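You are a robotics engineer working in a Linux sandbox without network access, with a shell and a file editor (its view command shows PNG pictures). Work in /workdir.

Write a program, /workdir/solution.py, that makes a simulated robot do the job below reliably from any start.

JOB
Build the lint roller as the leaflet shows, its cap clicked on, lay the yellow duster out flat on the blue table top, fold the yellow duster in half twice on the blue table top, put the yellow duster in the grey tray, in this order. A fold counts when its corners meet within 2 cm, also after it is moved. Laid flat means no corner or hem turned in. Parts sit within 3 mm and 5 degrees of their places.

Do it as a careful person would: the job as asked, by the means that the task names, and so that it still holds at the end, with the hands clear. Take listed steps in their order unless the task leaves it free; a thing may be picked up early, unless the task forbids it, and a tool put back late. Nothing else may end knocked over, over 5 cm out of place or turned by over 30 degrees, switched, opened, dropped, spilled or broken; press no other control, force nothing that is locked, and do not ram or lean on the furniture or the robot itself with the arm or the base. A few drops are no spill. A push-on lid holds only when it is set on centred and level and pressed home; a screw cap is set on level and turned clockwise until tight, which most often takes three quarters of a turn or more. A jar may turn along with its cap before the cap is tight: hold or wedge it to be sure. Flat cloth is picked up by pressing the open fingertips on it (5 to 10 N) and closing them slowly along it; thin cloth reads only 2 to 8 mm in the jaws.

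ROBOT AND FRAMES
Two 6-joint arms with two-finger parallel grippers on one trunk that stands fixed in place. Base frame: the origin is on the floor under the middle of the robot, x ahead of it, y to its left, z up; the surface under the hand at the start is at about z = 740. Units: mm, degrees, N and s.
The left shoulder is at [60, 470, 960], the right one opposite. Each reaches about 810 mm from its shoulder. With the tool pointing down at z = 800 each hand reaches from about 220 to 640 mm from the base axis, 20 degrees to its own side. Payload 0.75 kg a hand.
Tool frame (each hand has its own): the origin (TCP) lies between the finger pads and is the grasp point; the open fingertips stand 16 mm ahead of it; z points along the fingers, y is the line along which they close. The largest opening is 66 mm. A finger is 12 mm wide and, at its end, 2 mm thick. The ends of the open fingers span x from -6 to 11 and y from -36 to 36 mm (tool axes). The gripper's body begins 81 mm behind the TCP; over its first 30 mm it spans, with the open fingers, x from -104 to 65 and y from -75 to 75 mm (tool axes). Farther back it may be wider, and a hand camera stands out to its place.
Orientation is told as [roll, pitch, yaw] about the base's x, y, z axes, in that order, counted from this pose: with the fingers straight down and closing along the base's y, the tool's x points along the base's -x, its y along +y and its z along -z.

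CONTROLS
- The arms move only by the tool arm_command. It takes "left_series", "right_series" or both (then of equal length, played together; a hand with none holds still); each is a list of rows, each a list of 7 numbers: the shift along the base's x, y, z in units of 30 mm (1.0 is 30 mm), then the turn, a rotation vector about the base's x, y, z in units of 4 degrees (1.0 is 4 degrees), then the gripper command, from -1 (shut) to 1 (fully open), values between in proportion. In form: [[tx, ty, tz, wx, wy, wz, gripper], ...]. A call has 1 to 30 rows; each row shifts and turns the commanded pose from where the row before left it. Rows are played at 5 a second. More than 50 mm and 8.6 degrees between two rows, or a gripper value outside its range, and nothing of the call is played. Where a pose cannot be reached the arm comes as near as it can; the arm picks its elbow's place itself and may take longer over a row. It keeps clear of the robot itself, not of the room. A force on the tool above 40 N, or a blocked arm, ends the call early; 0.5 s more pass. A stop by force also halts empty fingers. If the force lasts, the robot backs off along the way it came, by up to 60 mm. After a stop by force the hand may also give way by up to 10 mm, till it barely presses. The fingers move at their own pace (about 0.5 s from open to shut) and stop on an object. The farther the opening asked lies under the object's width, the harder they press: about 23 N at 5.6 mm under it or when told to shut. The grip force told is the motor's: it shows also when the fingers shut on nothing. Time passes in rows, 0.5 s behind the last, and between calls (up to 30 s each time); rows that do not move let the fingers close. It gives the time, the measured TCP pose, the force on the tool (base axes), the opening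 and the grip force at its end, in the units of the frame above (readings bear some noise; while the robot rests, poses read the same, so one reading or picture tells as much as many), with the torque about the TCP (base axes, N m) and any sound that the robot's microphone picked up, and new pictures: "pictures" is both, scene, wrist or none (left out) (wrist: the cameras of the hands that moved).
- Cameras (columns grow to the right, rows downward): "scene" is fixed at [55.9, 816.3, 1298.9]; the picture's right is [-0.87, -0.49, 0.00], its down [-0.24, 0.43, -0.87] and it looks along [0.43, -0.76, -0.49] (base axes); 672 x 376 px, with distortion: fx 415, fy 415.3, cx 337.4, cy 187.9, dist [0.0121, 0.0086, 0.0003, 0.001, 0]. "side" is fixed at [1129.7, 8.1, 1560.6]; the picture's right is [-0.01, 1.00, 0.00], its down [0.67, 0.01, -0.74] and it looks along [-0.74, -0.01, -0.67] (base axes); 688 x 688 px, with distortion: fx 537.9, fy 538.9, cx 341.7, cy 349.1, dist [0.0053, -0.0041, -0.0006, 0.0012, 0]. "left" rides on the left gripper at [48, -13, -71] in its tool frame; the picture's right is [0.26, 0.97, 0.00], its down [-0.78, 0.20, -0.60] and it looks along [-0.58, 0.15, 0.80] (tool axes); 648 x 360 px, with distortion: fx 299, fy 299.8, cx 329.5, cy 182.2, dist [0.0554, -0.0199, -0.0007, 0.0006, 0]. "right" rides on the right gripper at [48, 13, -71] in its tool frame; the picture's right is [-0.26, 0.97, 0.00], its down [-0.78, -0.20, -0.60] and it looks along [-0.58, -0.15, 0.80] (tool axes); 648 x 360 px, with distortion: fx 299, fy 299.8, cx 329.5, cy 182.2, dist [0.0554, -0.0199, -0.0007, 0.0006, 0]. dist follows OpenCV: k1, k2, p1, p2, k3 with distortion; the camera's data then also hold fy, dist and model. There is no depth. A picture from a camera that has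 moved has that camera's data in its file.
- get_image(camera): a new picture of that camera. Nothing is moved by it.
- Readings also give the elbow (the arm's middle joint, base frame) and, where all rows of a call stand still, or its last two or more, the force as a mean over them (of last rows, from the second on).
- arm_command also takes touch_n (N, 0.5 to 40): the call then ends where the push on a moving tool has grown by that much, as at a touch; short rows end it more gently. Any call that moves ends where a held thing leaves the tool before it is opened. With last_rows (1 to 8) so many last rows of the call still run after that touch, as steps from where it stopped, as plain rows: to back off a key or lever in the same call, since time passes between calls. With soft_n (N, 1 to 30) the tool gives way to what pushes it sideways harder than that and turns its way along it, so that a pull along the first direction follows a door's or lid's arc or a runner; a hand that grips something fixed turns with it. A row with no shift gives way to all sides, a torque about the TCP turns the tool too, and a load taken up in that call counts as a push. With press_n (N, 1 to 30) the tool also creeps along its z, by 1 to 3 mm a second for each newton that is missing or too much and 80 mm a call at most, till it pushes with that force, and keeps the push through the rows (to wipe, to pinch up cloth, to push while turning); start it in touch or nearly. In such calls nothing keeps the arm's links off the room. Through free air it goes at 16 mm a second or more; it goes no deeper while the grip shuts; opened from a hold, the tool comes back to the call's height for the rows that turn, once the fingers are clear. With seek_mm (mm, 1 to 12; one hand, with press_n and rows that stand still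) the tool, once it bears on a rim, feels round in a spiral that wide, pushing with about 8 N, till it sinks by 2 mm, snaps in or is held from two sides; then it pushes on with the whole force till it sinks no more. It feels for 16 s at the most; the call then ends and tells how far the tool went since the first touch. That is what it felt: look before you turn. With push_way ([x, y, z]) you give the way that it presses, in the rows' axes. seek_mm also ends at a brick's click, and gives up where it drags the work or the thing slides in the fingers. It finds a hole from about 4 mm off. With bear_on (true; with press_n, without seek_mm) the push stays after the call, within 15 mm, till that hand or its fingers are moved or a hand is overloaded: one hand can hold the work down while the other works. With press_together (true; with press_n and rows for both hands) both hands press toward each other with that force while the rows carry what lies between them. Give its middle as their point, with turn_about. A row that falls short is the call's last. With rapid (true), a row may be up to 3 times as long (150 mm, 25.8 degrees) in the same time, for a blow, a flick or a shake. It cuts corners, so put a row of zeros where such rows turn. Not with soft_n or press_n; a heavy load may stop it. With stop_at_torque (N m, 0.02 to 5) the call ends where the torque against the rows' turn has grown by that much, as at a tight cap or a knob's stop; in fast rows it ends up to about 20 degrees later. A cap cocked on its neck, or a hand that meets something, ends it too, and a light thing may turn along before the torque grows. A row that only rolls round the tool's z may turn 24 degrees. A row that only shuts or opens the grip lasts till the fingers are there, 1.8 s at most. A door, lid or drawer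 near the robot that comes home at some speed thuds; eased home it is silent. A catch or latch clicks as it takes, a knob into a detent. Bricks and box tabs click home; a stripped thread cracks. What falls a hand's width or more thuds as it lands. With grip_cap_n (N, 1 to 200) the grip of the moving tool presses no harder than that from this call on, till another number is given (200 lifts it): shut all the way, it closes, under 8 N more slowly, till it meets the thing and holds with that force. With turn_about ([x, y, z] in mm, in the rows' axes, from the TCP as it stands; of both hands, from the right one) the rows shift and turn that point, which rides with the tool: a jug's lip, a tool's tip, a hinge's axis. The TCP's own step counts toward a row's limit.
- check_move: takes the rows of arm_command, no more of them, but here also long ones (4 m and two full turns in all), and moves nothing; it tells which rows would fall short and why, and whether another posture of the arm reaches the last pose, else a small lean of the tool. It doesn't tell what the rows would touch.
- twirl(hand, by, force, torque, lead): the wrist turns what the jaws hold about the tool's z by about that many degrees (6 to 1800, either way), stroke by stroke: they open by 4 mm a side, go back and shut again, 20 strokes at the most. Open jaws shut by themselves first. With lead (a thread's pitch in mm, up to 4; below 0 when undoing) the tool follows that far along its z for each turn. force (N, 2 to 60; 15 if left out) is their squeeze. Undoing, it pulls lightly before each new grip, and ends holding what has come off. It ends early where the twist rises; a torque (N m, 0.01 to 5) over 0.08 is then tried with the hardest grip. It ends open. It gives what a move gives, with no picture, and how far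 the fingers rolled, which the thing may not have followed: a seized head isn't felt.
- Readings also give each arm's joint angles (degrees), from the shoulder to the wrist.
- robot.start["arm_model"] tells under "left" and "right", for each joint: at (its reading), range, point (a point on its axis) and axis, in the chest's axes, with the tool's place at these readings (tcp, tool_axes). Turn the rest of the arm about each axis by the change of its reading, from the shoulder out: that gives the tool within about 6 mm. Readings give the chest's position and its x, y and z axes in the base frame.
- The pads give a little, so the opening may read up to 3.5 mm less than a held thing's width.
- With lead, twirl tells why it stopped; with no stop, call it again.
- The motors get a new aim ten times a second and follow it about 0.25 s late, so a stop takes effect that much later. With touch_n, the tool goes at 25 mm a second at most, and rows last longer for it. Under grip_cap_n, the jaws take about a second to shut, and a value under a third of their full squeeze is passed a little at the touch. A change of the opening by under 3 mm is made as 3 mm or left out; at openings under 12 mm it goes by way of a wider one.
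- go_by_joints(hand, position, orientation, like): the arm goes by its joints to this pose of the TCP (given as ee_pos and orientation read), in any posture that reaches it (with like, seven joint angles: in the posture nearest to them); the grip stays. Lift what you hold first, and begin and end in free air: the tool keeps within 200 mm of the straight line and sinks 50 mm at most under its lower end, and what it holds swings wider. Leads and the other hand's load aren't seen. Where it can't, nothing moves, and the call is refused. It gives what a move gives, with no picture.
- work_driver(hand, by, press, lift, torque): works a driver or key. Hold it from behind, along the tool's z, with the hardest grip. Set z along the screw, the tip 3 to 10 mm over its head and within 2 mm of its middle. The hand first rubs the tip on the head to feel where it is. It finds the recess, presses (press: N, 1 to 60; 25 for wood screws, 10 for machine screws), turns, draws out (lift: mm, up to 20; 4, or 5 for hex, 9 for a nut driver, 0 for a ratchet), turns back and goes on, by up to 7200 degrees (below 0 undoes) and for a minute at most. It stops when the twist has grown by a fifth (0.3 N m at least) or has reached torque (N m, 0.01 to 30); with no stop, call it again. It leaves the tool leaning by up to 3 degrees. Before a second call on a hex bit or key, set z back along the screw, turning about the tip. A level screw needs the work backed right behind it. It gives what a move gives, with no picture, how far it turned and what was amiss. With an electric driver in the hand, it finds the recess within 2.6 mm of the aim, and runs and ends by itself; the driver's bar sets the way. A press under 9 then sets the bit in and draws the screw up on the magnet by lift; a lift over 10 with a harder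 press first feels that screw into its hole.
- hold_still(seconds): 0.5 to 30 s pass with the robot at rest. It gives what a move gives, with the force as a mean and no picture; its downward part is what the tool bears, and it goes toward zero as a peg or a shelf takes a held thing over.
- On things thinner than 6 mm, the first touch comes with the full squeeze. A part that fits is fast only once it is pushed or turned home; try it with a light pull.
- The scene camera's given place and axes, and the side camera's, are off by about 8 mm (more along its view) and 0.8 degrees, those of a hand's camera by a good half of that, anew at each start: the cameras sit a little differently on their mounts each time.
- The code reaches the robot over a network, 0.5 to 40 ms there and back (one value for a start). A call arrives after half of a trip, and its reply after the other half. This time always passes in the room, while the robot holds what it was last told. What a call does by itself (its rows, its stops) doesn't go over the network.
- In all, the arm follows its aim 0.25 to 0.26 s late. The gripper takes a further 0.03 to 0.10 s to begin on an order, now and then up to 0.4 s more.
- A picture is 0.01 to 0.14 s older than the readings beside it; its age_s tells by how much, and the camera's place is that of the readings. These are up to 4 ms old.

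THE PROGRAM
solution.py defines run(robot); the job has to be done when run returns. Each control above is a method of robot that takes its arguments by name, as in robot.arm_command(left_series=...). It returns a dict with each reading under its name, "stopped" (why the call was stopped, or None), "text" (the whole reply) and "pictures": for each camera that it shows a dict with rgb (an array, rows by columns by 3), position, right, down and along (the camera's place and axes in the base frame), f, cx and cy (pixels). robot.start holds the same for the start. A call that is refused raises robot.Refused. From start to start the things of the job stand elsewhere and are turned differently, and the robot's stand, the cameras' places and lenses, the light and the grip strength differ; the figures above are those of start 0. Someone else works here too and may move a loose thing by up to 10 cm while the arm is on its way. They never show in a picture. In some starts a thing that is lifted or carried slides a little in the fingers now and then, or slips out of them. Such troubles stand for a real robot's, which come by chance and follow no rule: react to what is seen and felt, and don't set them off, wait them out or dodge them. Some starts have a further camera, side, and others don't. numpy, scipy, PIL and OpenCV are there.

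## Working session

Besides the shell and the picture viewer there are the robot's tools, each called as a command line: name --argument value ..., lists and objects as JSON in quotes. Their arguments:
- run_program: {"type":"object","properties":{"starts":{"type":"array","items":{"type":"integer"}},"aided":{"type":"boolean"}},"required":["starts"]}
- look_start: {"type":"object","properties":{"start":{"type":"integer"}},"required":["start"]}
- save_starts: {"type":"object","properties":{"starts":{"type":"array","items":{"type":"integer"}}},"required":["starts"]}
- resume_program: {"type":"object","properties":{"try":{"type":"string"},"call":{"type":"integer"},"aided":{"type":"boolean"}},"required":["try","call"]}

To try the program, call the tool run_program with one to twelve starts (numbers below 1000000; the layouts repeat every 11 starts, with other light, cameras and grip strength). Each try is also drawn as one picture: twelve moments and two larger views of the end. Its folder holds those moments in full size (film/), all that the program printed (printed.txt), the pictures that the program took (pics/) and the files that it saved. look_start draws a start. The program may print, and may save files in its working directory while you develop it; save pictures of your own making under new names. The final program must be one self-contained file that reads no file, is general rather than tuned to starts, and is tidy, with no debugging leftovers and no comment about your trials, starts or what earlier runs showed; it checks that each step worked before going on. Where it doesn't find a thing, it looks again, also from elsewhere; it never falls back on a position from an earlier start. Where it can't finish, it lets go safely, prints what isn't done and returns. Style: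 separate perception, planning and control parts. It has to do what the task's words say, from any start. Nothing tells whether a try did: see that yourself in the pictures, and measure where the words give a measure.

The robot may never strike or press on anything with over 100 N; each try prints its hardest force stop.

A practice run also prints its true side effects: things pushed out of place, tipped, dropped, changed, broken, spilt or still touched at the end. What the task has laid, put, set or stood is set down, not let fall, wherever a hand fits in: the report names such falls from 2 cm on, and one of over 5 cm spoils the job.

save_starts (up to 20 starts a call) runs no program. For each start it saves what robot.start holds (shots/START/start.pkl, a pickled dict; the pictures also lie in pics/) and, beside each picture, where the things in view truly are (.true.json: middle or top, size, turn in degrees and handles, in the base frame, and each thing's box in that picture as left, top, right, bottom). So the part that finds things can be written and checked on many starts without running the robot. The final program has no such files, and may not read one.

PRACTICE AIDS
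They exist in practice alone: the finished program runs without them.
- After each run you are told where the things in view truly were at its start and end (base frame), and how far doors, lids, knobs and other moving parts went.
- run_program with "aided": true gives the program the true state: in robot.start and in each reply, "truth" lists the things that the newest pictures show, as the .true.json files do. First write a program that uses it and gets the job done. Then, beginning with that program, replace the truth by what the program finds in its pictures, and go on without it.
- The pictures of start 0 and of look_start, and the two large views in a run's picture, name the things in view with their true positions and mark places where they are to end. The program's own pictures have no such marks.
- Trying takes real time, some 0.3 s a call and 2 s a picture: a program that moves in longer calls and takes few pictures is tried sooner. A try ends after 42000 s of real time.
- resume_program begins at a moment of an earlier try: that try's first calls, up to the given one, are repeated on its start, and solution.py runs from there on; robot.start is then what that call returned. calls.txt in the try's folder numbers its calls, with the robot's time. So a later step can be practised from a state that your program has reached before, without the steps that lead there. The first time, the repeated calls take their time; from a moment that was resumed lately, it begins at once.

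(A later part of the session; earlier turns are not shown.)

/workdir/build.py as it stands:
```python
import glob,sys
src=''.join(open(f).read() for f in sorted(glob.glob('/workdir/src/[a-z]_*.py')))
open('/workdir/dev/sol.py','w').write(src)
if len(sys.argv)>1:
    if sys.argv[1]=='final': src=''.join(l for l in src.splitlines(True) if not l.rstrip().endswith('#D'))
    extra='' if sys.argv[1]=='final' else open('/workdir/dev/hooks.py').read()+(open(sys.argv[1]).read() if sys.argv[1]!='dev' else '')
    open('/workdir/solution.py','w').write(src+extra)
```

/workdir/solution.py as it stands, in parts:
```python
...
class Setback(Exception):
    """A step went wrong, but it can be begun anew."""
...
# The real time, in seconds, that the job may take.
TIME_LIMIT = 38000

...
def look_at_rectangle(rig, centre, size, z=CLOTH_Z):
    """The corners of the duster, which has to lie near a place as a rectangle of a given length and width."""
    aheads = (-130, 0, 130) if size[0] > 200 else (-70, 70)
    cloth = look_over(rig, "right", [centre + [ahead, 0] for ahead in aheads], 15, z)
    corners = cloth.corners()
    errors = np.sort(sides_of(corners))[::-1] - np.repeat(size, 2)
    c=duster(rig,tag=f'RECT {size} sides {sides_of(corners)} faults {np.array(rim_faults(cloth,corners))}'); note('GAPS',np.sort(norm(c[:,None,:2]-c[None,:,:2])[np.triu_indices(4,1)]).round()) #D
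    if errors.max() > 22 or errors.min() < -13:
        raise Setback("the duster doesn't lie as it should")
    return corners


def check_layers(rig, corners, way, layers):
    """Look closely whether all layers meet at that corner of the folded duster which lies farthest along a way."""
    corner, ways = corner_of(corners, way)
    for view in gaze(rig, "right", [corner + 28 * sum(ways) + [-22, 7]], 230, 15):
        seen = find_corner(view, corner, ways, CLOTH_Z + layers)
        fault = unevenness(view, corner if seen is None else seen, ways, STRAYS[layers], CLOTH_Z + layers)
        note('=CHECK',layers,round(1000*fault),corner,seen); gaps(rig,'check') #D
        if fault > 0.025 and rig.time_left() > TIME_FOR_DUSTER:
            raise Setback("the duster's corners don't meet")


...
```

```bash
cd /workdir && cat > /tmp/e2.py <<'EOF'
import sys; sys.path.insert(0,'/workdir/dev'); from ed import *
sub('j_folding','''raise Setback("the duster doesn't lie as it should")''','''raise Setback(f"the duster doesn't lie as a rectangle of {size[0]:.0f} by {size[1]:.0f} mm")''')
sub('j_folding','''raise Setback("the duster's corners don't meet")''','''raise Setback(f"the corners of the duster's {layers} layers don't meet")''')
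EOF
python3 /tmp/e2.py && python3 build.py final && sed -n 1,640p solution.py
```

```text
"""Build a lint roller, then spread a duster, fold it twice and put it in a tray.

The program has five parts: geometry, perception, planning, control and the job.
Lengths are in mm and angles in degrees, in the robot's base frame unless told otherwise.
"""
import time
from collections import namedtuple
from copy import copy
from itertools import product

import cv2
import numpy as np
from scipy.optimize import least_squares
from scipy.spatial.transform import Rotation

# ======================================================================================
# Geometry
# ======================================================================================

TABLE_Z = 740.0
HANDS = ("left", "right")
OPEN, SHUT = 66.0, 0.0
UP = np.array([0.0, 0.0, 1.0])
TOOL_DOWN = np.diag([-1.0, 1.0, -1.0])
TIPS = np.array([3.9, 0.0, 15.4])


class Failure(Exception):
    """A step of the job can't be done."""


class Setback(Exception):
    """A step went wrong, but it can be begun anew."""


def unit(v):
    v = np.asarray(v, float)
    return v / np.maximum(np.linalg.norm(v, axis=-1, keepdims=True), 1e-9)


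def norm(v):
    return np.linalg.norm(v, axis=-1)


def rot(vector):
    """The matrix of a rotation vector."""
    return cv2.Rodrigues(np.radians(np.asarray(vector, float)))[0]


def rotvec(matrix):
    return np.degrees(Rotation.from_matrix(matrix).as_rotvec())


def turn_between(a, b):
    """The least rotation that takes direction a to direction b."""
    axis = np.cross(a, b)
    return rot(unit(axis) * np.degrees(np.arctan2(norm(axis), np.dot(a, b))))


def heading(v):
    return np.degrees(np.arctan2(v[1], v[0]))


def toward(angle):
    return np.array([np.cos(np.radians(angle)), np.sin(np.radians(angle))])


def wrap(angle):
    return (angle + 180) % 360 - 180


def at_height(xy, z):
    return np.array([xy[0], xy[1], z], float)


def tool_axes(azimuth, lean):
    """Tool axes with the fingers leaning from straight down toward the azimuth."""
    return rot([0, 0, azimuth]) @ rot([0, -lean, 0]) @ TOOL_DOWN


class Pose(namedtuple("Pose", "p R")):
    """A place p and axes R (as columns)."""

    def __matmul__(self, other):
        return Pose(self.p + self.R @ other.p, self.R @ other.R)

    def inverse(self):
        return Pose(-self.p @ self.R, self.R.T)

    def to_world(self, points):
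        return np.asarray(points, float) @ self.R.T + self.p

    def to_local(self, points):
        return (np.asarray(points, float) - self.p) @ self.R

    def shifted(self, by):
        return Pose(self.p + by, self.R)

    def nudged(self, step):
        """Shifted by step[:3] and turned by step[3:], both in its own axes."""
        return self @ Pose(np.asarray(step[:3], float), rot(step[3:]))

    def step_to(self, other):
        change = self.inverse() @ other
        return np.r_[change.p, rotvec(change.R)]


def between(a, b, share):
    """The pose that lies by that share along the straight way from pose a to pose b."""
    return a.nudged(share * a.step_to(b))


def upright(xy, z=TABLE_Z):
    return Pose(at_height(xy, z), np.eye(3))


def tips_at(point, axes):
    """The tool's pose that has the middle of the fingertips at a point."""
    return Pose(np.asarray(point, float) - axes @ TIPS, axes)


def distance_to_segment(points, a, b):
    share = np.clip((points - a) @ (b - a) / max((b - a) @ (b - a), 1e-9), 0, 1)
    return norm(points - a - share[..., None] * (b - a))


class Arm:
    """The kinematics of one arm, with the calibration of its joints and its camera."""

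    UPPER = np.array([60.0, 0.0, 300.0])
    FOREARM, HAND = 300.0, 199.75
    LIMITS = np.array([[-170, -98, 22, -120, 15, -168], [170, 66, 170, 120, 121, 168]])
    LINK_TO_TOOL = np.array([[0.0, 0, 1], [0, 1, 0], [-1, 0, 0]])

    def __init__(self, hand):
        self.hand = hand
        self.side = side = 1 if hand == "right" else -1
        self.shoulder = np.array([60.0, -470.0 * side, 960.0])
        self.offsets = np.zeros(6)
        along = unit([-0.5766, -0.1527 * side, 0.8026])
        right = unit(np.cross([0, 0, side], along) * side * -1)
        self.mount = Pose(np.array([48.1, 12.7 * side, -71.4]),
                          np.column_stack([right, np.cross(along, right), along]))

    def links(self, q):
        """The elbow, the wrist and the tool's pose at the joint angles q."""
        waist = rot([0, 0, self.side * q[0]])
        elbow = self.shoulder + waist @ rot([0, q[1], 0]) @ self.UPPER
        forearm = waist @ rot([0, q[1] + q[2] - 90, 0])
        wrist = elbow + self.FOREARM * forearm[:, 0]
        axes = (forearm @ rot([self.side * q[3], 0, 0]) @ rot([0, q[4], 0])
                @ rot([self.side * q[5], 0, 0]) @ self.LINK_TO_TOOL)
        return elbow, wrist, Pose(wrist + self.HAND * axes[:, 2], axes)

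    def pose(self, q):
        return self.links(q)[2]

    def joints(self, pose):
        """The joint angles for a tool pose, with the arm stretched where it is too far."""
        span = pose.p - self.HAND * pose.R[:, 2] - self.shoulder
        upper = norm(self.UPPER)
        length = np.clip(norm(span), 20, upper + self.FOREARM - 1e-6)
        rise = np.degrees(np.arcsin(unit(span)[2]))
        at_shoulder, at_wrist = (np.degrees(np.arccos((a * a + length ** 2 - b * b) / (2 * a * length)))
                                 for a, b in ((upper, self.FOREARM), (self.FOREARM, upper)))
        lift = np.degrees(np.arctan2(self.UPPER[2], self.UPPER[0])) - rise - at_shoulder
        dip = at_wrist - rise
        m = (rot([0, 0, heading(span)]) @ rot([0, dip, 0])).T @ pose.R @ self.LINK_TO_TOOL.T
        return np.array([self.side * heading(span), lift, dip + 90 - lift,
                         self.side * heading([-m[2, 0], m[1, 0]]),
                         np.degrees(np.arccos(np.clip(m[0, 0], -1, 1))),
                         self.side * heading([m[0, 2], m[0, 1]])])

    def leeway(self, pose):
        """How far the joints are from their limits at a tool pose; below zero it is out of reach."""
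        q = self.joints(pose) - self.offsets
        return min((q - self.LIMITS[0]).min(), (self.LIMITS[1] - q).min())

    def at_ease(self, pose):
        """Whether a tool pose is far enough within reach for the arm's sag to do no harm."""
        return norm(pose.p - self.HAND * pose.R[:, 2] - self.shoulder) < 582 and self.joints(pose)[4] < 115

    def capsules(self, pose):
        """The arm at a tool pose as segments with radii."""
        elbow, wrist, _ = self.links(self.joints(pose))
        hand = [((0, 0, -200), (0, 0, -100), 45), ((0, -65, -90), (0, 65, -90), 32),
                ((-95, 0, -117), (-20, 0, -117), 32), ((20, 0, -86), (52, 0, -86), 22), ((0, 0, -80), (4, 0, 0), 25)]
        return [(elbow, wrist, 45)] + [(*pose.to_world([a, b]), radius) for a, b, radius in hand]

    def reading(self, reply):
        """The joint angles and the tool's pose as the motors tell them."""
        q = np.delete(np.array(reply[self.hand + "_joint angles"], float), 2)
        turn = Rotation.from_euler("xyz", reply[self.hand + "_orientation"], degrees=True)
        return q, Pose(np.array(reply[self.hand + "_ee_pos"], float), turn.as_matrix() @ TOOL_DOWN)

    def corrected(self, q, told, play=0.0):
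        """Where the tool truly is when the motors tell q and the pose told."""
        return self.pose(q + self.offsets + play) @ self.pose(q).inverse() @ told

    def outward(self, point):
        return heading(np.asarray(point)[:2] - self.shoulder[:2])


# A finger's cross sections in the tool frame: z, the span in x, the span in y beyond the opening.
FINGER_SECTIONS = [(15.4, (-0.9, 8.7), (0, 2.2)), (-30, (-19, 21), (3, 22)), (-40, (-28, 31), (3, 28)),
                   (-52, (-26, 29), (3, 28)), (-66, (-19, 21), (3, 27))]
# The spans of the gripper's rail, back plate, bracket, front block, motor and wrist in the tool frame.
GRIPPER_BOXES = [((-17, 17), (-75, 75), (-100, -76)), ((-35, 33), (-75, 75), (-101, -98)),
                 ((-38, -20), (-13, 13), (-135, -87)), ((-115, -58), (-24, 24), (-138, -97)),
                 ((-35, 15), (-22, 22), (-135, -100)), ((-33, 33), (-33, 33), (-225, -135))]


def finger_blocks(opening):
    """The corners of the convex pieces of both fingers, in the tool frame."""
    return [np.array([[x, side * (opening / 2 + y), z] for z, xs, ys in pair for x in xs for y in ys])
            for side in (-1, 1) for pair in zip(FINGER_SECTIONS, FINGER_SECTIONS[1:])]


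# The roller's parts as stacks of round or ten-sided prisms (radius, bottom, top, sides),
# with the further circles (radius, height) that show on them.
Shape = namedtuple("Shape", "prisms circles")
SHAPES = {
    "holder": Shape([(36.0, 0, 5, 0), (16.4, 5, 48.7, 0)], []),
    "handle": Shape([(10.9, 48.7, 97.2, 0), (28.0, 97.2, 101.2, 0), (5.0, 101.2, 210.5, 0)], [(3.4, 213.4)]),
    "ring": Shape([(16.35, 0.6, 11.55, 0)], [(5.7, 12)]),
    "drum": Shape([(18.15, 0, 88, 10)], [(5.2, 88)]),
    "roll": Shape([(23.5, 0, 100, 0)], [(19.7, 100)]),
    "cap": Shape([(22.0, 0.3, 3, 0), (10.5, 3, 17.2, 0)], []),
    "cover": Shape([(27.2, 0, 125, 0)], []),
}
SHAPES["stand"] = Shape(SHAPES["holder"].prisms + SHAPES["handle"].prisms, SHAPES["handle"].circles)
PARTS = ("ring", "drum", "roll", "cap", "cover")

# A body's pose has its origin in the middle of its foot and its z along its axis.
Body = namedtuple("Body", "name pose")


def height_of(name):
    return SHAPES[name].prisms[-1][2]


# ======================================================================================
# Perception: pictures, outlines and calibration
# ======================================================================================

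def soft(value, low, high):
    """A ramp from 0 at low to 1 at high."""
    return np.clip((value - low) / (high - low), 0, 1).astype(np.float32)


def crispness(image):
    """How strong the edges come out in a picture for its sharpness and brightness; 1 is usual."""
    grey, near = image.mean(2), np.ones((7, 7), np.uint8)
    slope = np.hypot(*np.gradient(grey))
    contrast = cv2.morphologyEx(grey, cv2.MORPH_GRADIENT, near)
    on_edges = (contrast > 35) & (slope >= 0.9 * cv2.dilate(slope, near))
    if on_edges.sum() < 50:
        return 1.0
    return float(np.clip(np.median(slope[on_edges] / contrast[on_edges]) * np.median(grey[grey > 75]) / 58, 0.55, 1.0))


class View:
    """A picture of a hand's camera, with the arm's readings at that moment."""

    def __init__(self, arm, picture, reply):
        self.arm = arm
        self.q, self.told = arm.reading(reply)
        self.opening = reply[arm.hand + "_grip_width"]
        self.play = np.zeros(6)
        self.rgb = np.asarray(picture["rgb"])
        self.smooth = cv2.GaussianBlur(self.rgb.astype(np.float32), (0, 0), 0.6)
        self.matrix = np.array([[picture["f"], 0, picture["cx"]],
                                [0, picture.get("fy", picture["f"]), picture["cy"]], [0, 0, 1.0]])
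        self.distortion = np.array(picture.get("dist", np.zeros(5)), float)
        self.crispness = crispness(self.smooth)
        self.refresh()

    def refresh(self):
        """Take the arm's newest calibration over."""
        self.tool = self.arm.corrected(self.q, self.told, self.play)
        self.camera = self.tool @ self.arm.mount
        self.free = np.zeros(self.rgb.shape[:2], bool)
        self.free[4:-3, 3:-3] = True
        self.mask_fingers(self.tool, self.opening)

    def mask(self, blocks):
        """Leave out the pixels that convex blocks cover."""
        mask = np.zeros(self.free.shape, np.uint8)
        for block in blocks:
            ahead = block[self.camera.to_local(block)[:, 2] > 5]
            if len(ahead) >= 3:
                corners = np.clip(self.project(ahead), -4e3, 4e3)
                cv2.fillConvexPoly(mask, cv2.convexHull(corners.astype(np.int32)), 1)
        self.free &= cv2.dilate(mask, np.ones((7, 7), np.uint8)) == 0

    def mask_fingers(self, tool, opening):
        self.mask([tool.to_world(block) for block in finger_blocks(opening)])

    def project(self, points, camera=None):
        local = (camera or self.camera).to_local(points)
        depth = np.maximum(local[..., 2], 1e-2)
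        x, y = local[..., 0] / depth, local[..., 1] / depth
        k1, k2, p1, p2, k3 = self.distortion
        r2 = np.minimum(x * x + y * y, 1.8)
        gain = 1 + r2 * (k1 + r2 * (k2 + r2 * k3))
        xy = np.clip(x * y, -1, 1)
        u = x * gain + 2 * p1 * xy + p2 * (r2 + 2 * np.minimum(x * x, 2))
        v = y * gain + 2 * p2 * xy + p1 * (r2 + 2 * np.minimum(y * y, 2))
        return np.stack([u, v], -1) * np.diag(self.matrix)[:2] + self.matrix[:2, 2]

    def sample(self, image, pixels):
        """The image's values at the pixels (rows by columns by 2), zero outside."""
        pixels = np.clip(pixels, -50, 2000).astype(np.float32)
        return cv2.remap(image, pixels[..., 0], pixels[..., 1], cv2.INTER_LINEAR)

    def shows(self, pixels):
        column, row = np.clip(np.round(pixels), 0, np.array(self.free.shape[::-1]) - 1).astype(int).T
        return self.free[row, column].T

    @property
    def colours(self):
        """How well each pixel fits each of the colours of the job, from 0 to 1."""
        if not hasattr(self, "_colours"):
            red, green, blue = np.moveaxis(np.log(self.smooth + 8), 2, 0)
            light, cool = (red + green + blue) / 3, blue - red
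            table = self.free & (cool > 0.15) & (blue > green + 0.05) & (light > 3.9)
            if table.sum() > 2000:
                # Under a blue cast, grey things look bluish too, but less so than the table.
                table &= cool > np.percentile(cool[table], 88) - 0.16
                light, cool = light - np.median(light[table]), cool - np.median(cool[table])
            else:
                light, cool = light - 4.85, cool - 0.4
            plain = soft(np.abs(red - green), 0.3, 0.2) * soft(np.abs(blue - green), 0.4, 0.25)
            self._colours = {
                "table": soft(cool, -0.28, -0.16) * soft(blue - green, 0.0, 0.06) * soft(light, -0.95, -0.7),
                "dark": soft(light, -0.24, -0.48),
                "grey": plain * soft(cool, -0.08, -0.2) * soft(light, -0.5, -0.25),
                "white": plain * soft(cool, -0.15, -0.28) * soft(light, -0.05, 0.2),
                "teal": soft(green - red, 0.35, 0.55) * soft(blue - green, 0.2, 0.08),
                "orange": soft(red - green, 0.22, 0.34) * soft(green - blue, 0.2, 0.35) * soft(light, -1.1, -0.7),
                "yellow": soft(red + green - 2 * blue, 0.35, 0.85) * soft(light, -2.0, -1.6),
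                "lit": soft(light, -0.75, -0.55),
            }
        return self._colours

    def edges(self, pixels, normals, reach, plain):
        """The best edge along each normal: its pixel, and its strength from 0 to 1.

        Where plain is set, the surface behind the normal is even, so the first edge from there counts most.
        """
        steps = np.arange(-reach - 1, reach + 1.01, 0.5)
< truncated lines 352-358 >
...erit.shape[1]], 1)
        best = np.arange(len(pixels)), (merit / (1 + plain[:, None] * (passed / 15) ** 2)).argmax(1)
        a, b, c = before[best], here[best], after[best]
        offset = steps[2:-2][best[1]] + 0.5 * np.clip(0.5 * (a - c) / np.minimum(a - 2 * b + c, -1e-6), -1, 1)
        return pixels + offset[:, None] * normals, soft(b / self.crispness, 4, 16) * (merit[best] > 0)


# Model points (in the frame of their owner) and the edges that were found for them.
Match = namedtuple("Match", "points pixels normals weights")


def match_edges(view, pose, points, tangents, reach, camera=None):
    pixels = view.project(pose.to_world(points), camera)
    normals = unit(view.project(pose.to_world(points + 0.1 * tangents), camera) - pixels)[:, ::-1] * [1, -1]
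    if not len(points):
        return Match(points, pixels, normals, np.zeros(0))
    found, weights = view.edges(pixels, normals, reach, (np.abs(tangents[:, 2]) > 0.99) & (norm(points[:, :2]) > 12))
    return Match(points, found, normals, weights)


def misfit(view, pose, match, camera=None):
    """How far the model's points lie from their edges, in pixels."""
    return np.sum((view.project(pose.to_world(match.points), camera) - match.pixels) * match.normals, 1)


def calibrate_mount(view):
    """Find where the camera sits on the hand from the straight edges of the open fingers."""
    points, tangents = [], []
    for side in (-1, 1):
        def corner(x, y, z):
            return np.array([x, side * (view.opening / 2 + y), z])
        for a, b, share in ((corner(-0.9, 0, 15.4), corner(8.7, 0, 15.4), np.linspace(0.15, 0.85, 10)),
                            (corner(-0.9, 0, 15.4), corner(-17.2, 4.4, -30), np.linspace(0.03, 0.8, 25)),
                            (corner(8.7, 2.2, 15.4), corner(18.0, 21.4, -30), np.linspace(0.03, 0.8, 25))):
            points.append(a + share[:, None] * (b - a))
            tangents.append(np.tile(unit(b - a), (len(share), 1)))
    points, tangents = np.vstack(points), np.vstack(tangents)
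    tool, nominal = Pose(np.zeros(3), np.eye(3)), Arm(view.arm.hand).mount
    value = view.smooth.max(2)
    dark = cv2.morphologyEx((value < 0.42 * np.median(value[:100])).astype(np.uint8), cv2.MORPH_OPEN, np.ones((3, 3)))
    distance = np.minimum(sum(cv2.distanceTransform(m, cv2.DIST_L2, 3) for m in (dark, 1 - dark)), 10)
    shifts = np.mgrid[-14:15:1.5, -12:13:1.5, -14:15:2.0].reshape(3, -1).T
    pixels = view.project(points[None] - shifts[:, None], nominal)
    start = nominal.shifted(shifts[view.sample(10 - distance, pixels).mean(1).argmax()])
    step, spread = nominal.step_to(start), np.array([4, 4, 4, 0.3, 0.3, 0.3])
    for reach in (8, 5, 3, 2):
        match = match_edges(view, tool, points, tangents, reach, nominal.nudged(step))
        step = least_squares(lambda s: np.r_[match.weights * misfit(view, tool, match, nominal.nudged(s)),
                                             0.3 * s / spread], step, loss="cauchy", f_scale=reach / 3).x
    fits = np.abs(misfit(view, tool, match, nominal.nudged(step))) < 0.7
    if np.mean(fits * match.weights) < 0.6:
        return False
    view.arm.mount = nominal.nudged(step)
    view.refresh()
    return True


def hidden_by(body, eye, points):
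    """Which of the points the body hides from the eye."""
    origin = body.pose.to_local(eye)
    ray = body.pose.to_local(points) - origin
    ray[:, 2] += 1e-9
    a, b = np.sum(ray[:, :2] ** 2, 1) + 1e-12, ray[:, :2] @ origin[:2]
    hidden = np.zeros(len(points), bool)
    for radius, bottom, top, sides in SHAPES[body.name].prisms:
        square = b * b - a * (origin[:2] @ origin[:2] - (radius - (0.9 if sides else 0.3)) ** 2)
        root = np.sqrt(np.maximum(square, 0))
        ends = (np.array([[bottom + 0.2], [top - 0.2]]) - origin[2]) / ray[:, 2]
        enter = np.maximum.reduce([(-b - root) / a, ends.min(0), np.zeros_like(a)])
        leave = np.minimum.reduce([(-b + root) / a, ends.max(0), np.ones_like(a)])
        hidden |= (square > 0) & (leave > enter)
    return hidden


def outline(view, body, others=(), flats=False):
    """The visible points of a body's outline and their tangents, in the body's frame.

    With flats, a ten-sided prism is known to have flats that face the body's y axis.
    """
    shape, eye = SHAPES[body.name], body.pose.to_local(view.camera.p)
    points, tangents = [], []
    rims = [(r, h, sides) for r, *ends, sides in shape.prisms for h in ends if r > 6 or h == ends[0]]
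    for radius, height, sides in rims + [(r, h, 0) for r, h in shape.circles]:
        count = int(np.clip(600 * radius / norm(eye - height * UP), 12, 90))
        angle = (np.arange(count) + 0.5) * 360 / count
        facing = (angle // 36 + 0.5) * 36 if sides and flats else angle
        if sides and flats:
            radius = 0.97 * radius / np.cos(np.radians(angle - facing))
        points.append(np.column_stack([*(radius * toward(angle)), np.full(count, height)]))
        tangents.append(np.column_stack([*toward(facing + 90), np.zeros(count)]))
    for radius, bottom, top, sides in shape.prisms:
        if top - bottom > 8 and norm(eye[:2]) > 1.2 * radius:
            heights = np.linspace(bottom + 2, top - 2, int((top - bottom) / 3))
            for side in (-1, 1):
                angle = heading(eye) + side * np.degrees(np.arccos(radius / norm(eye[:2])))
                place = 1.02 * radius * toward(round(angle / 36) * 36) if sides and flats else radius * toward(angle)
                points.append(np.array([at_height(place, h) for h in heights]))
                tangents.append(np.tile(-side * UP, (len(heights), 1)))
    points, tangents = np.vstack(points), np.vstack(tangents)
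    world = body.pose.to_world(points)
    seen = view.shows(view.project(world))
    for other in (body, *others):
        seen &= ~hidden_by(other, view.camera.p, world)
    return points[seen], tangents[seen]


def swollen(points, by):
    """A body's points, moved away from its axis."""
    return points + by * unit(points * [1, 1, 0])


def match_body(view, body, reach, others=(), flats=False, swell=0.0):
    points, tangents = outline(view, body, others, flats)
    return match_edges(view, body.pose, swollen(points, swell), tangents, reach)._replace(points=points)


# A fitted body, the share of its outline that was found, and the edges that were matched.
Fit = namedtuple("Fit", "body quality match")


def fit_body(view, body, spread, reach=6, others=(), flats=False, pivot=0.0, start=np.zeros(6), swell=0.01):
    """Fit a body's pose to the edges in a view.

    spread tells how far it may be off (shifts and turns in its own axes, about the point at the
    height pivot on its axis) and swell how far its radius may be; start is a first guess of the step.
    """
    lift = Pose(pivot * UP, np.eye(3))
    centre, spread, step = body.pose @ lift, np.r_[spread, swell], np.r_[start, 0.0]

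    def moved(step):
        return centre.nudged(step[:6]) @ lift.inverse()

    def errors(step):
        return misfit(view, moved(step), match._replace(points=swollen(match.points, step[6])))

    for width in np.maximum(reach * np.array([1, 0.7, 0.45, 0, 0]), 2.0):
        match = match_body(view, Body(body.name, moved(step)), width, others, flats, step[6])
        if len(match.points) < 12:
            return Fit(body, 0.0, match)
        for _ in range(3):
            error = errors(step)
            slope = np.column_stack([(errors(step + 0.01 * e) - error) / 0.01 for e in np.eye(7)])
            weight = match.weights / (1 + (3.5 * error / width) ** 2) / (0.6 * width) ** 2
            step = step - np.linalg.solve(slope.T @ (weight[:, None] * slope) + np.diag(spread ** -2.0),
                                          slope.T @ (weight * error) + step / spread ** 2)
    slack = 0.6 + 150 / norm(moved(step).to_world(match.points) - view.camera.p).mean()
    found = match.weights * (np.abs(errors(step)) < min(slack, 1.6))
    return Fit(Body(body.name, moved(step)), float(found.mean()), match)


# What shows around a standing thing's axis at the height of its plainest face:
# rings (inner radius, outer radius) with the colour that is there, or with "-" isn't.
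LOOKS = {
    "stand": (101.2, [(11, 25, "teal"), (32, 37, "-teal")]),
    "ring": (12, [(8, 14, "dark"), (21, 27, "-dark"), (21, 27, "table")]),
    "drum": (88, [(0, 3.5, "dark"), (8, 15, "grey"), (8, 15, "-dark")]),
    "roll": (100, [(0, 17, "dark"), (20.8, 22.6, "white")]),
    "cap": (6, [(0, 19, "teal"), (27, 32, "-teal"), (27, 32, "table")]),
    "cover": (125, [(0, 24, "orange"), (30, 34, "-orange")]),
}


def level_grid(low, high, z, pitch):
    """Points on a level, pitch apart: rows along x, columns along y."""
    xs, ys = (np.arange(a, b, pitch) for a, b in zip(low, high))
    return np.stack([*np.meshgrid(xs, ys, indexing="ij"), np.full((len(xs), len(ys)), z)], -1)


def find_standing(view, name, low, high, spread):
    """The fits of the best places, within a rectangle, at which the thing may stand."""
    height, rings = LOOKS[name]
    grid = level_grid(np.subtract(low, 40), np.add(high, 40), TABLE_Z + height, 1.5)
    pixels = view.project(grid)
    seen = view.sample(view.free.astype(np.float32), pixels)
    radius = 1.5 * norm(np.moveaxis(np.mgrid[-25:26, -25:26], 0, -1))
    score = np.ones(seen.shape, np.float32)
    for inner, outer, colour in rings:
        kernel = ((radius >= inner) & (radius <= outer)).astype(np.float32)
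        kernel /= kernel.sum()
        value = view.sample(view.colours[colour.lstrip("-")], pixels)
        value = 1 - value if colour[0] == "-" else value
        cover = cv2.filter2D(seen, -1, kernel, borderType=cv2.BORDER_CONSTANT)
        share = cv2.filter2D(value * seen, -1, kernel, borderType=cv2.BORDER_CONSTANT) / np.maximum(cover, 0.75)
        # At the table's edge, only half of what is round a thing is table.
        score *= soft(share, 0.0, 0.45) if colour == "table" else share
    if name == "cover":
        light = view.sample(np.log(view.smooth[..., 1] + 8), pixels)
        top, rim = (((radius > a) & (radius < b)).astype(np.float32) for a, b in ((21, 26), (29, 34)))
        score *= soft(cv2.filter2D(light, -1, top / top.sum() - rim / rim.sum()), -0.3, 0.3)
    fits = []
    for _ in range(3):
        row, column = np.unravel_index(score.argmax(), score.shape)
        if score[row, column] < 0.2:
            break
        fit = fit_body(view, Body(name, upright(grid[row, column])), spread, pivot=height)
        if len(fit.match.points) >= 25:
            fits.append(fit._replace(quality=fit.quality * min(1.0, 0.4 + score[row, column])))
        cv2.circle(score, (int(column), int(row)), 14, 0, -1)
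    return sorted(fits, key=lambda fit: -fit.quality)


def face_centre(body):
    return body.pose.to_world(LOOKS[body.name][0] * UP)


def agreeing(sightings, within):
    """Of (view, fit) pairs, the best group that tells one place, one fit a view."""
    best, best_weight = [], 0.0
    for _, seed in sightings:
        group = {}
        for view, fit in sorted(sightings, key=lambda pair: pair[1].quality):
            if norm(face_centre(fit.body) - face_centre(seed.body)) < within:
                group[view] = fit
        weight = sum(fit.quality ** 3 for fit in group.values())
        if weight > best_weight:
            best, best_weight = list(group.items()), weight
    return best


def calibrate_joints(arms, sightings):
    """Solve for the joints' offsets and the places of the things that the views show.

    sightings maps a thing's name to its (view, fit) pairs. Returns the things as bodies.
    """
    views = list({view: None for pairs in sightings.values() for view, _ in pairs})
    places = {name: np.median([face_centre(fit.body)[:2] for _, fit in pairs], 0) for name, pairs in sightings.items()}
    matches = {(view, name): fit.match for name, pairs in sightings.items() for view, fit in pairs}
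    index, count = {}, 0
    for key, size in [(arm, 6) for arm in arms] + [(view, 6) for view in views] + [(name, 2) for name in places]:
        index[key], count = np.arange(count, count + size), count + size
    priors = {arm: np.array([0.6, 0.6, 0.6, 2, 2, 3]) for arm in arms}
    priors.update({view: np.array([0.1, 0.1, 0.1, 0.15, 0.15, 0.2]) for view in views})
    for tolerance in (40, 15, 6, 3, 1.5, 1, 0.7, 0.7):
        bodies = {name: Body(name, upright(xy)) for name, xy in places.items()}
        normal, gradient = 1e-6 * np.eye(count), np.zeros(count)
        for key, spread in priors.items():
            normal[index[key], index[key]] += spread ** -2.0
            gradient[index[key]] += (key.play if key in views else key.offsets) / spread ** 2
        for view in views:
            varied = [view.arm.corrected(view.q, view.told, view.play + 0.01 * e) @ view.arm.mount for e in np.eye(6)]
            for name, body in bodies.items():
                if (view, name) not in matches:
                    continue
                if tolerance <= 1:
                    matches[view, name] = match_body(view, body, 2.5, [b for b in bodies.values() if b is not body])
                match = matches[view, name]
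                error = misfit(view, body.pose, match)
                by_joint = [misfit(view, body.pose, match, camera) for camera in varied]
                by_place = [misfit(view, body.pose.shifted(0.01 * e), match) for e in np.eye(3)[:2]]
                slope = (np.column_stack(2 * by_joint + by_place) - error[:, None]) / 0.01
                weight = match.weights / (1 + (error / tolerance) ** 2) / (1 + 0.3 * tolerance) ** 2
                rows = np.r_[index[view.arm], index[view], index[name]]
                normal[np.ix_(rows, rows)] += slope.T @ (weight[:, None] * slope)
                gradient[rows] += slope.T @ (weight * error)
        step = -np.linalg.solve(normal, gradient)
        for arm in arms:
            arm.offsets = arm.offsets + step[index[arm]]
        for view in views:
            view.play = view.play + step[index[view]]
            view.refresh()
        places = {name: xy + step[index[name]] for name, xy in places.items()}
    return {name: Body(name, upright(xy)) for name, xy in places.items()}


# ======================================================================================
# Perception: the things on the table
# ======================================================================================

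PARTS_AREA = (180, -250), (700, 560)
LEAFLET_SIZE = (195, 420, 265)
LEAFLET_LEAN = 36
TRAY_SIZE, TRAY_RIM, TRAY_FLOOR = 250, 770.0, 744.0


def find_parts(views, name, low, high, spread=(4, 4, 3, 1.5, 1.5, 1)):
    """The (view, fit) pairs that agree on where a standing thing is."""
    sightings = [(view, fit) for view in views for fit in find_standing(view, name, low, high, spread)
                 if fit.quality > 0.45]
    group = agreeing(sightings, 4.5 * spread[0])
    return group if any(fit.quality > 0.6 for _, fit in group) else []


def others_than(bodies, *names):
```

```bash
cd /workdir && python3 build.py final && cp solution.py final_38000.py && sed -i 's/^TIME_LIMIT = 38000/TIME_LIMIT = 12400/' solution.py && grep -n "^TIME_LIMIT" solution.py && grep -n "note(\|duster(rig\|gaps(\|show(\|checkpoint\|LAST\|SPY" solution.py; python3 -c "import solution"
```

```text
1420:TIME_LIMIT = 12400
```

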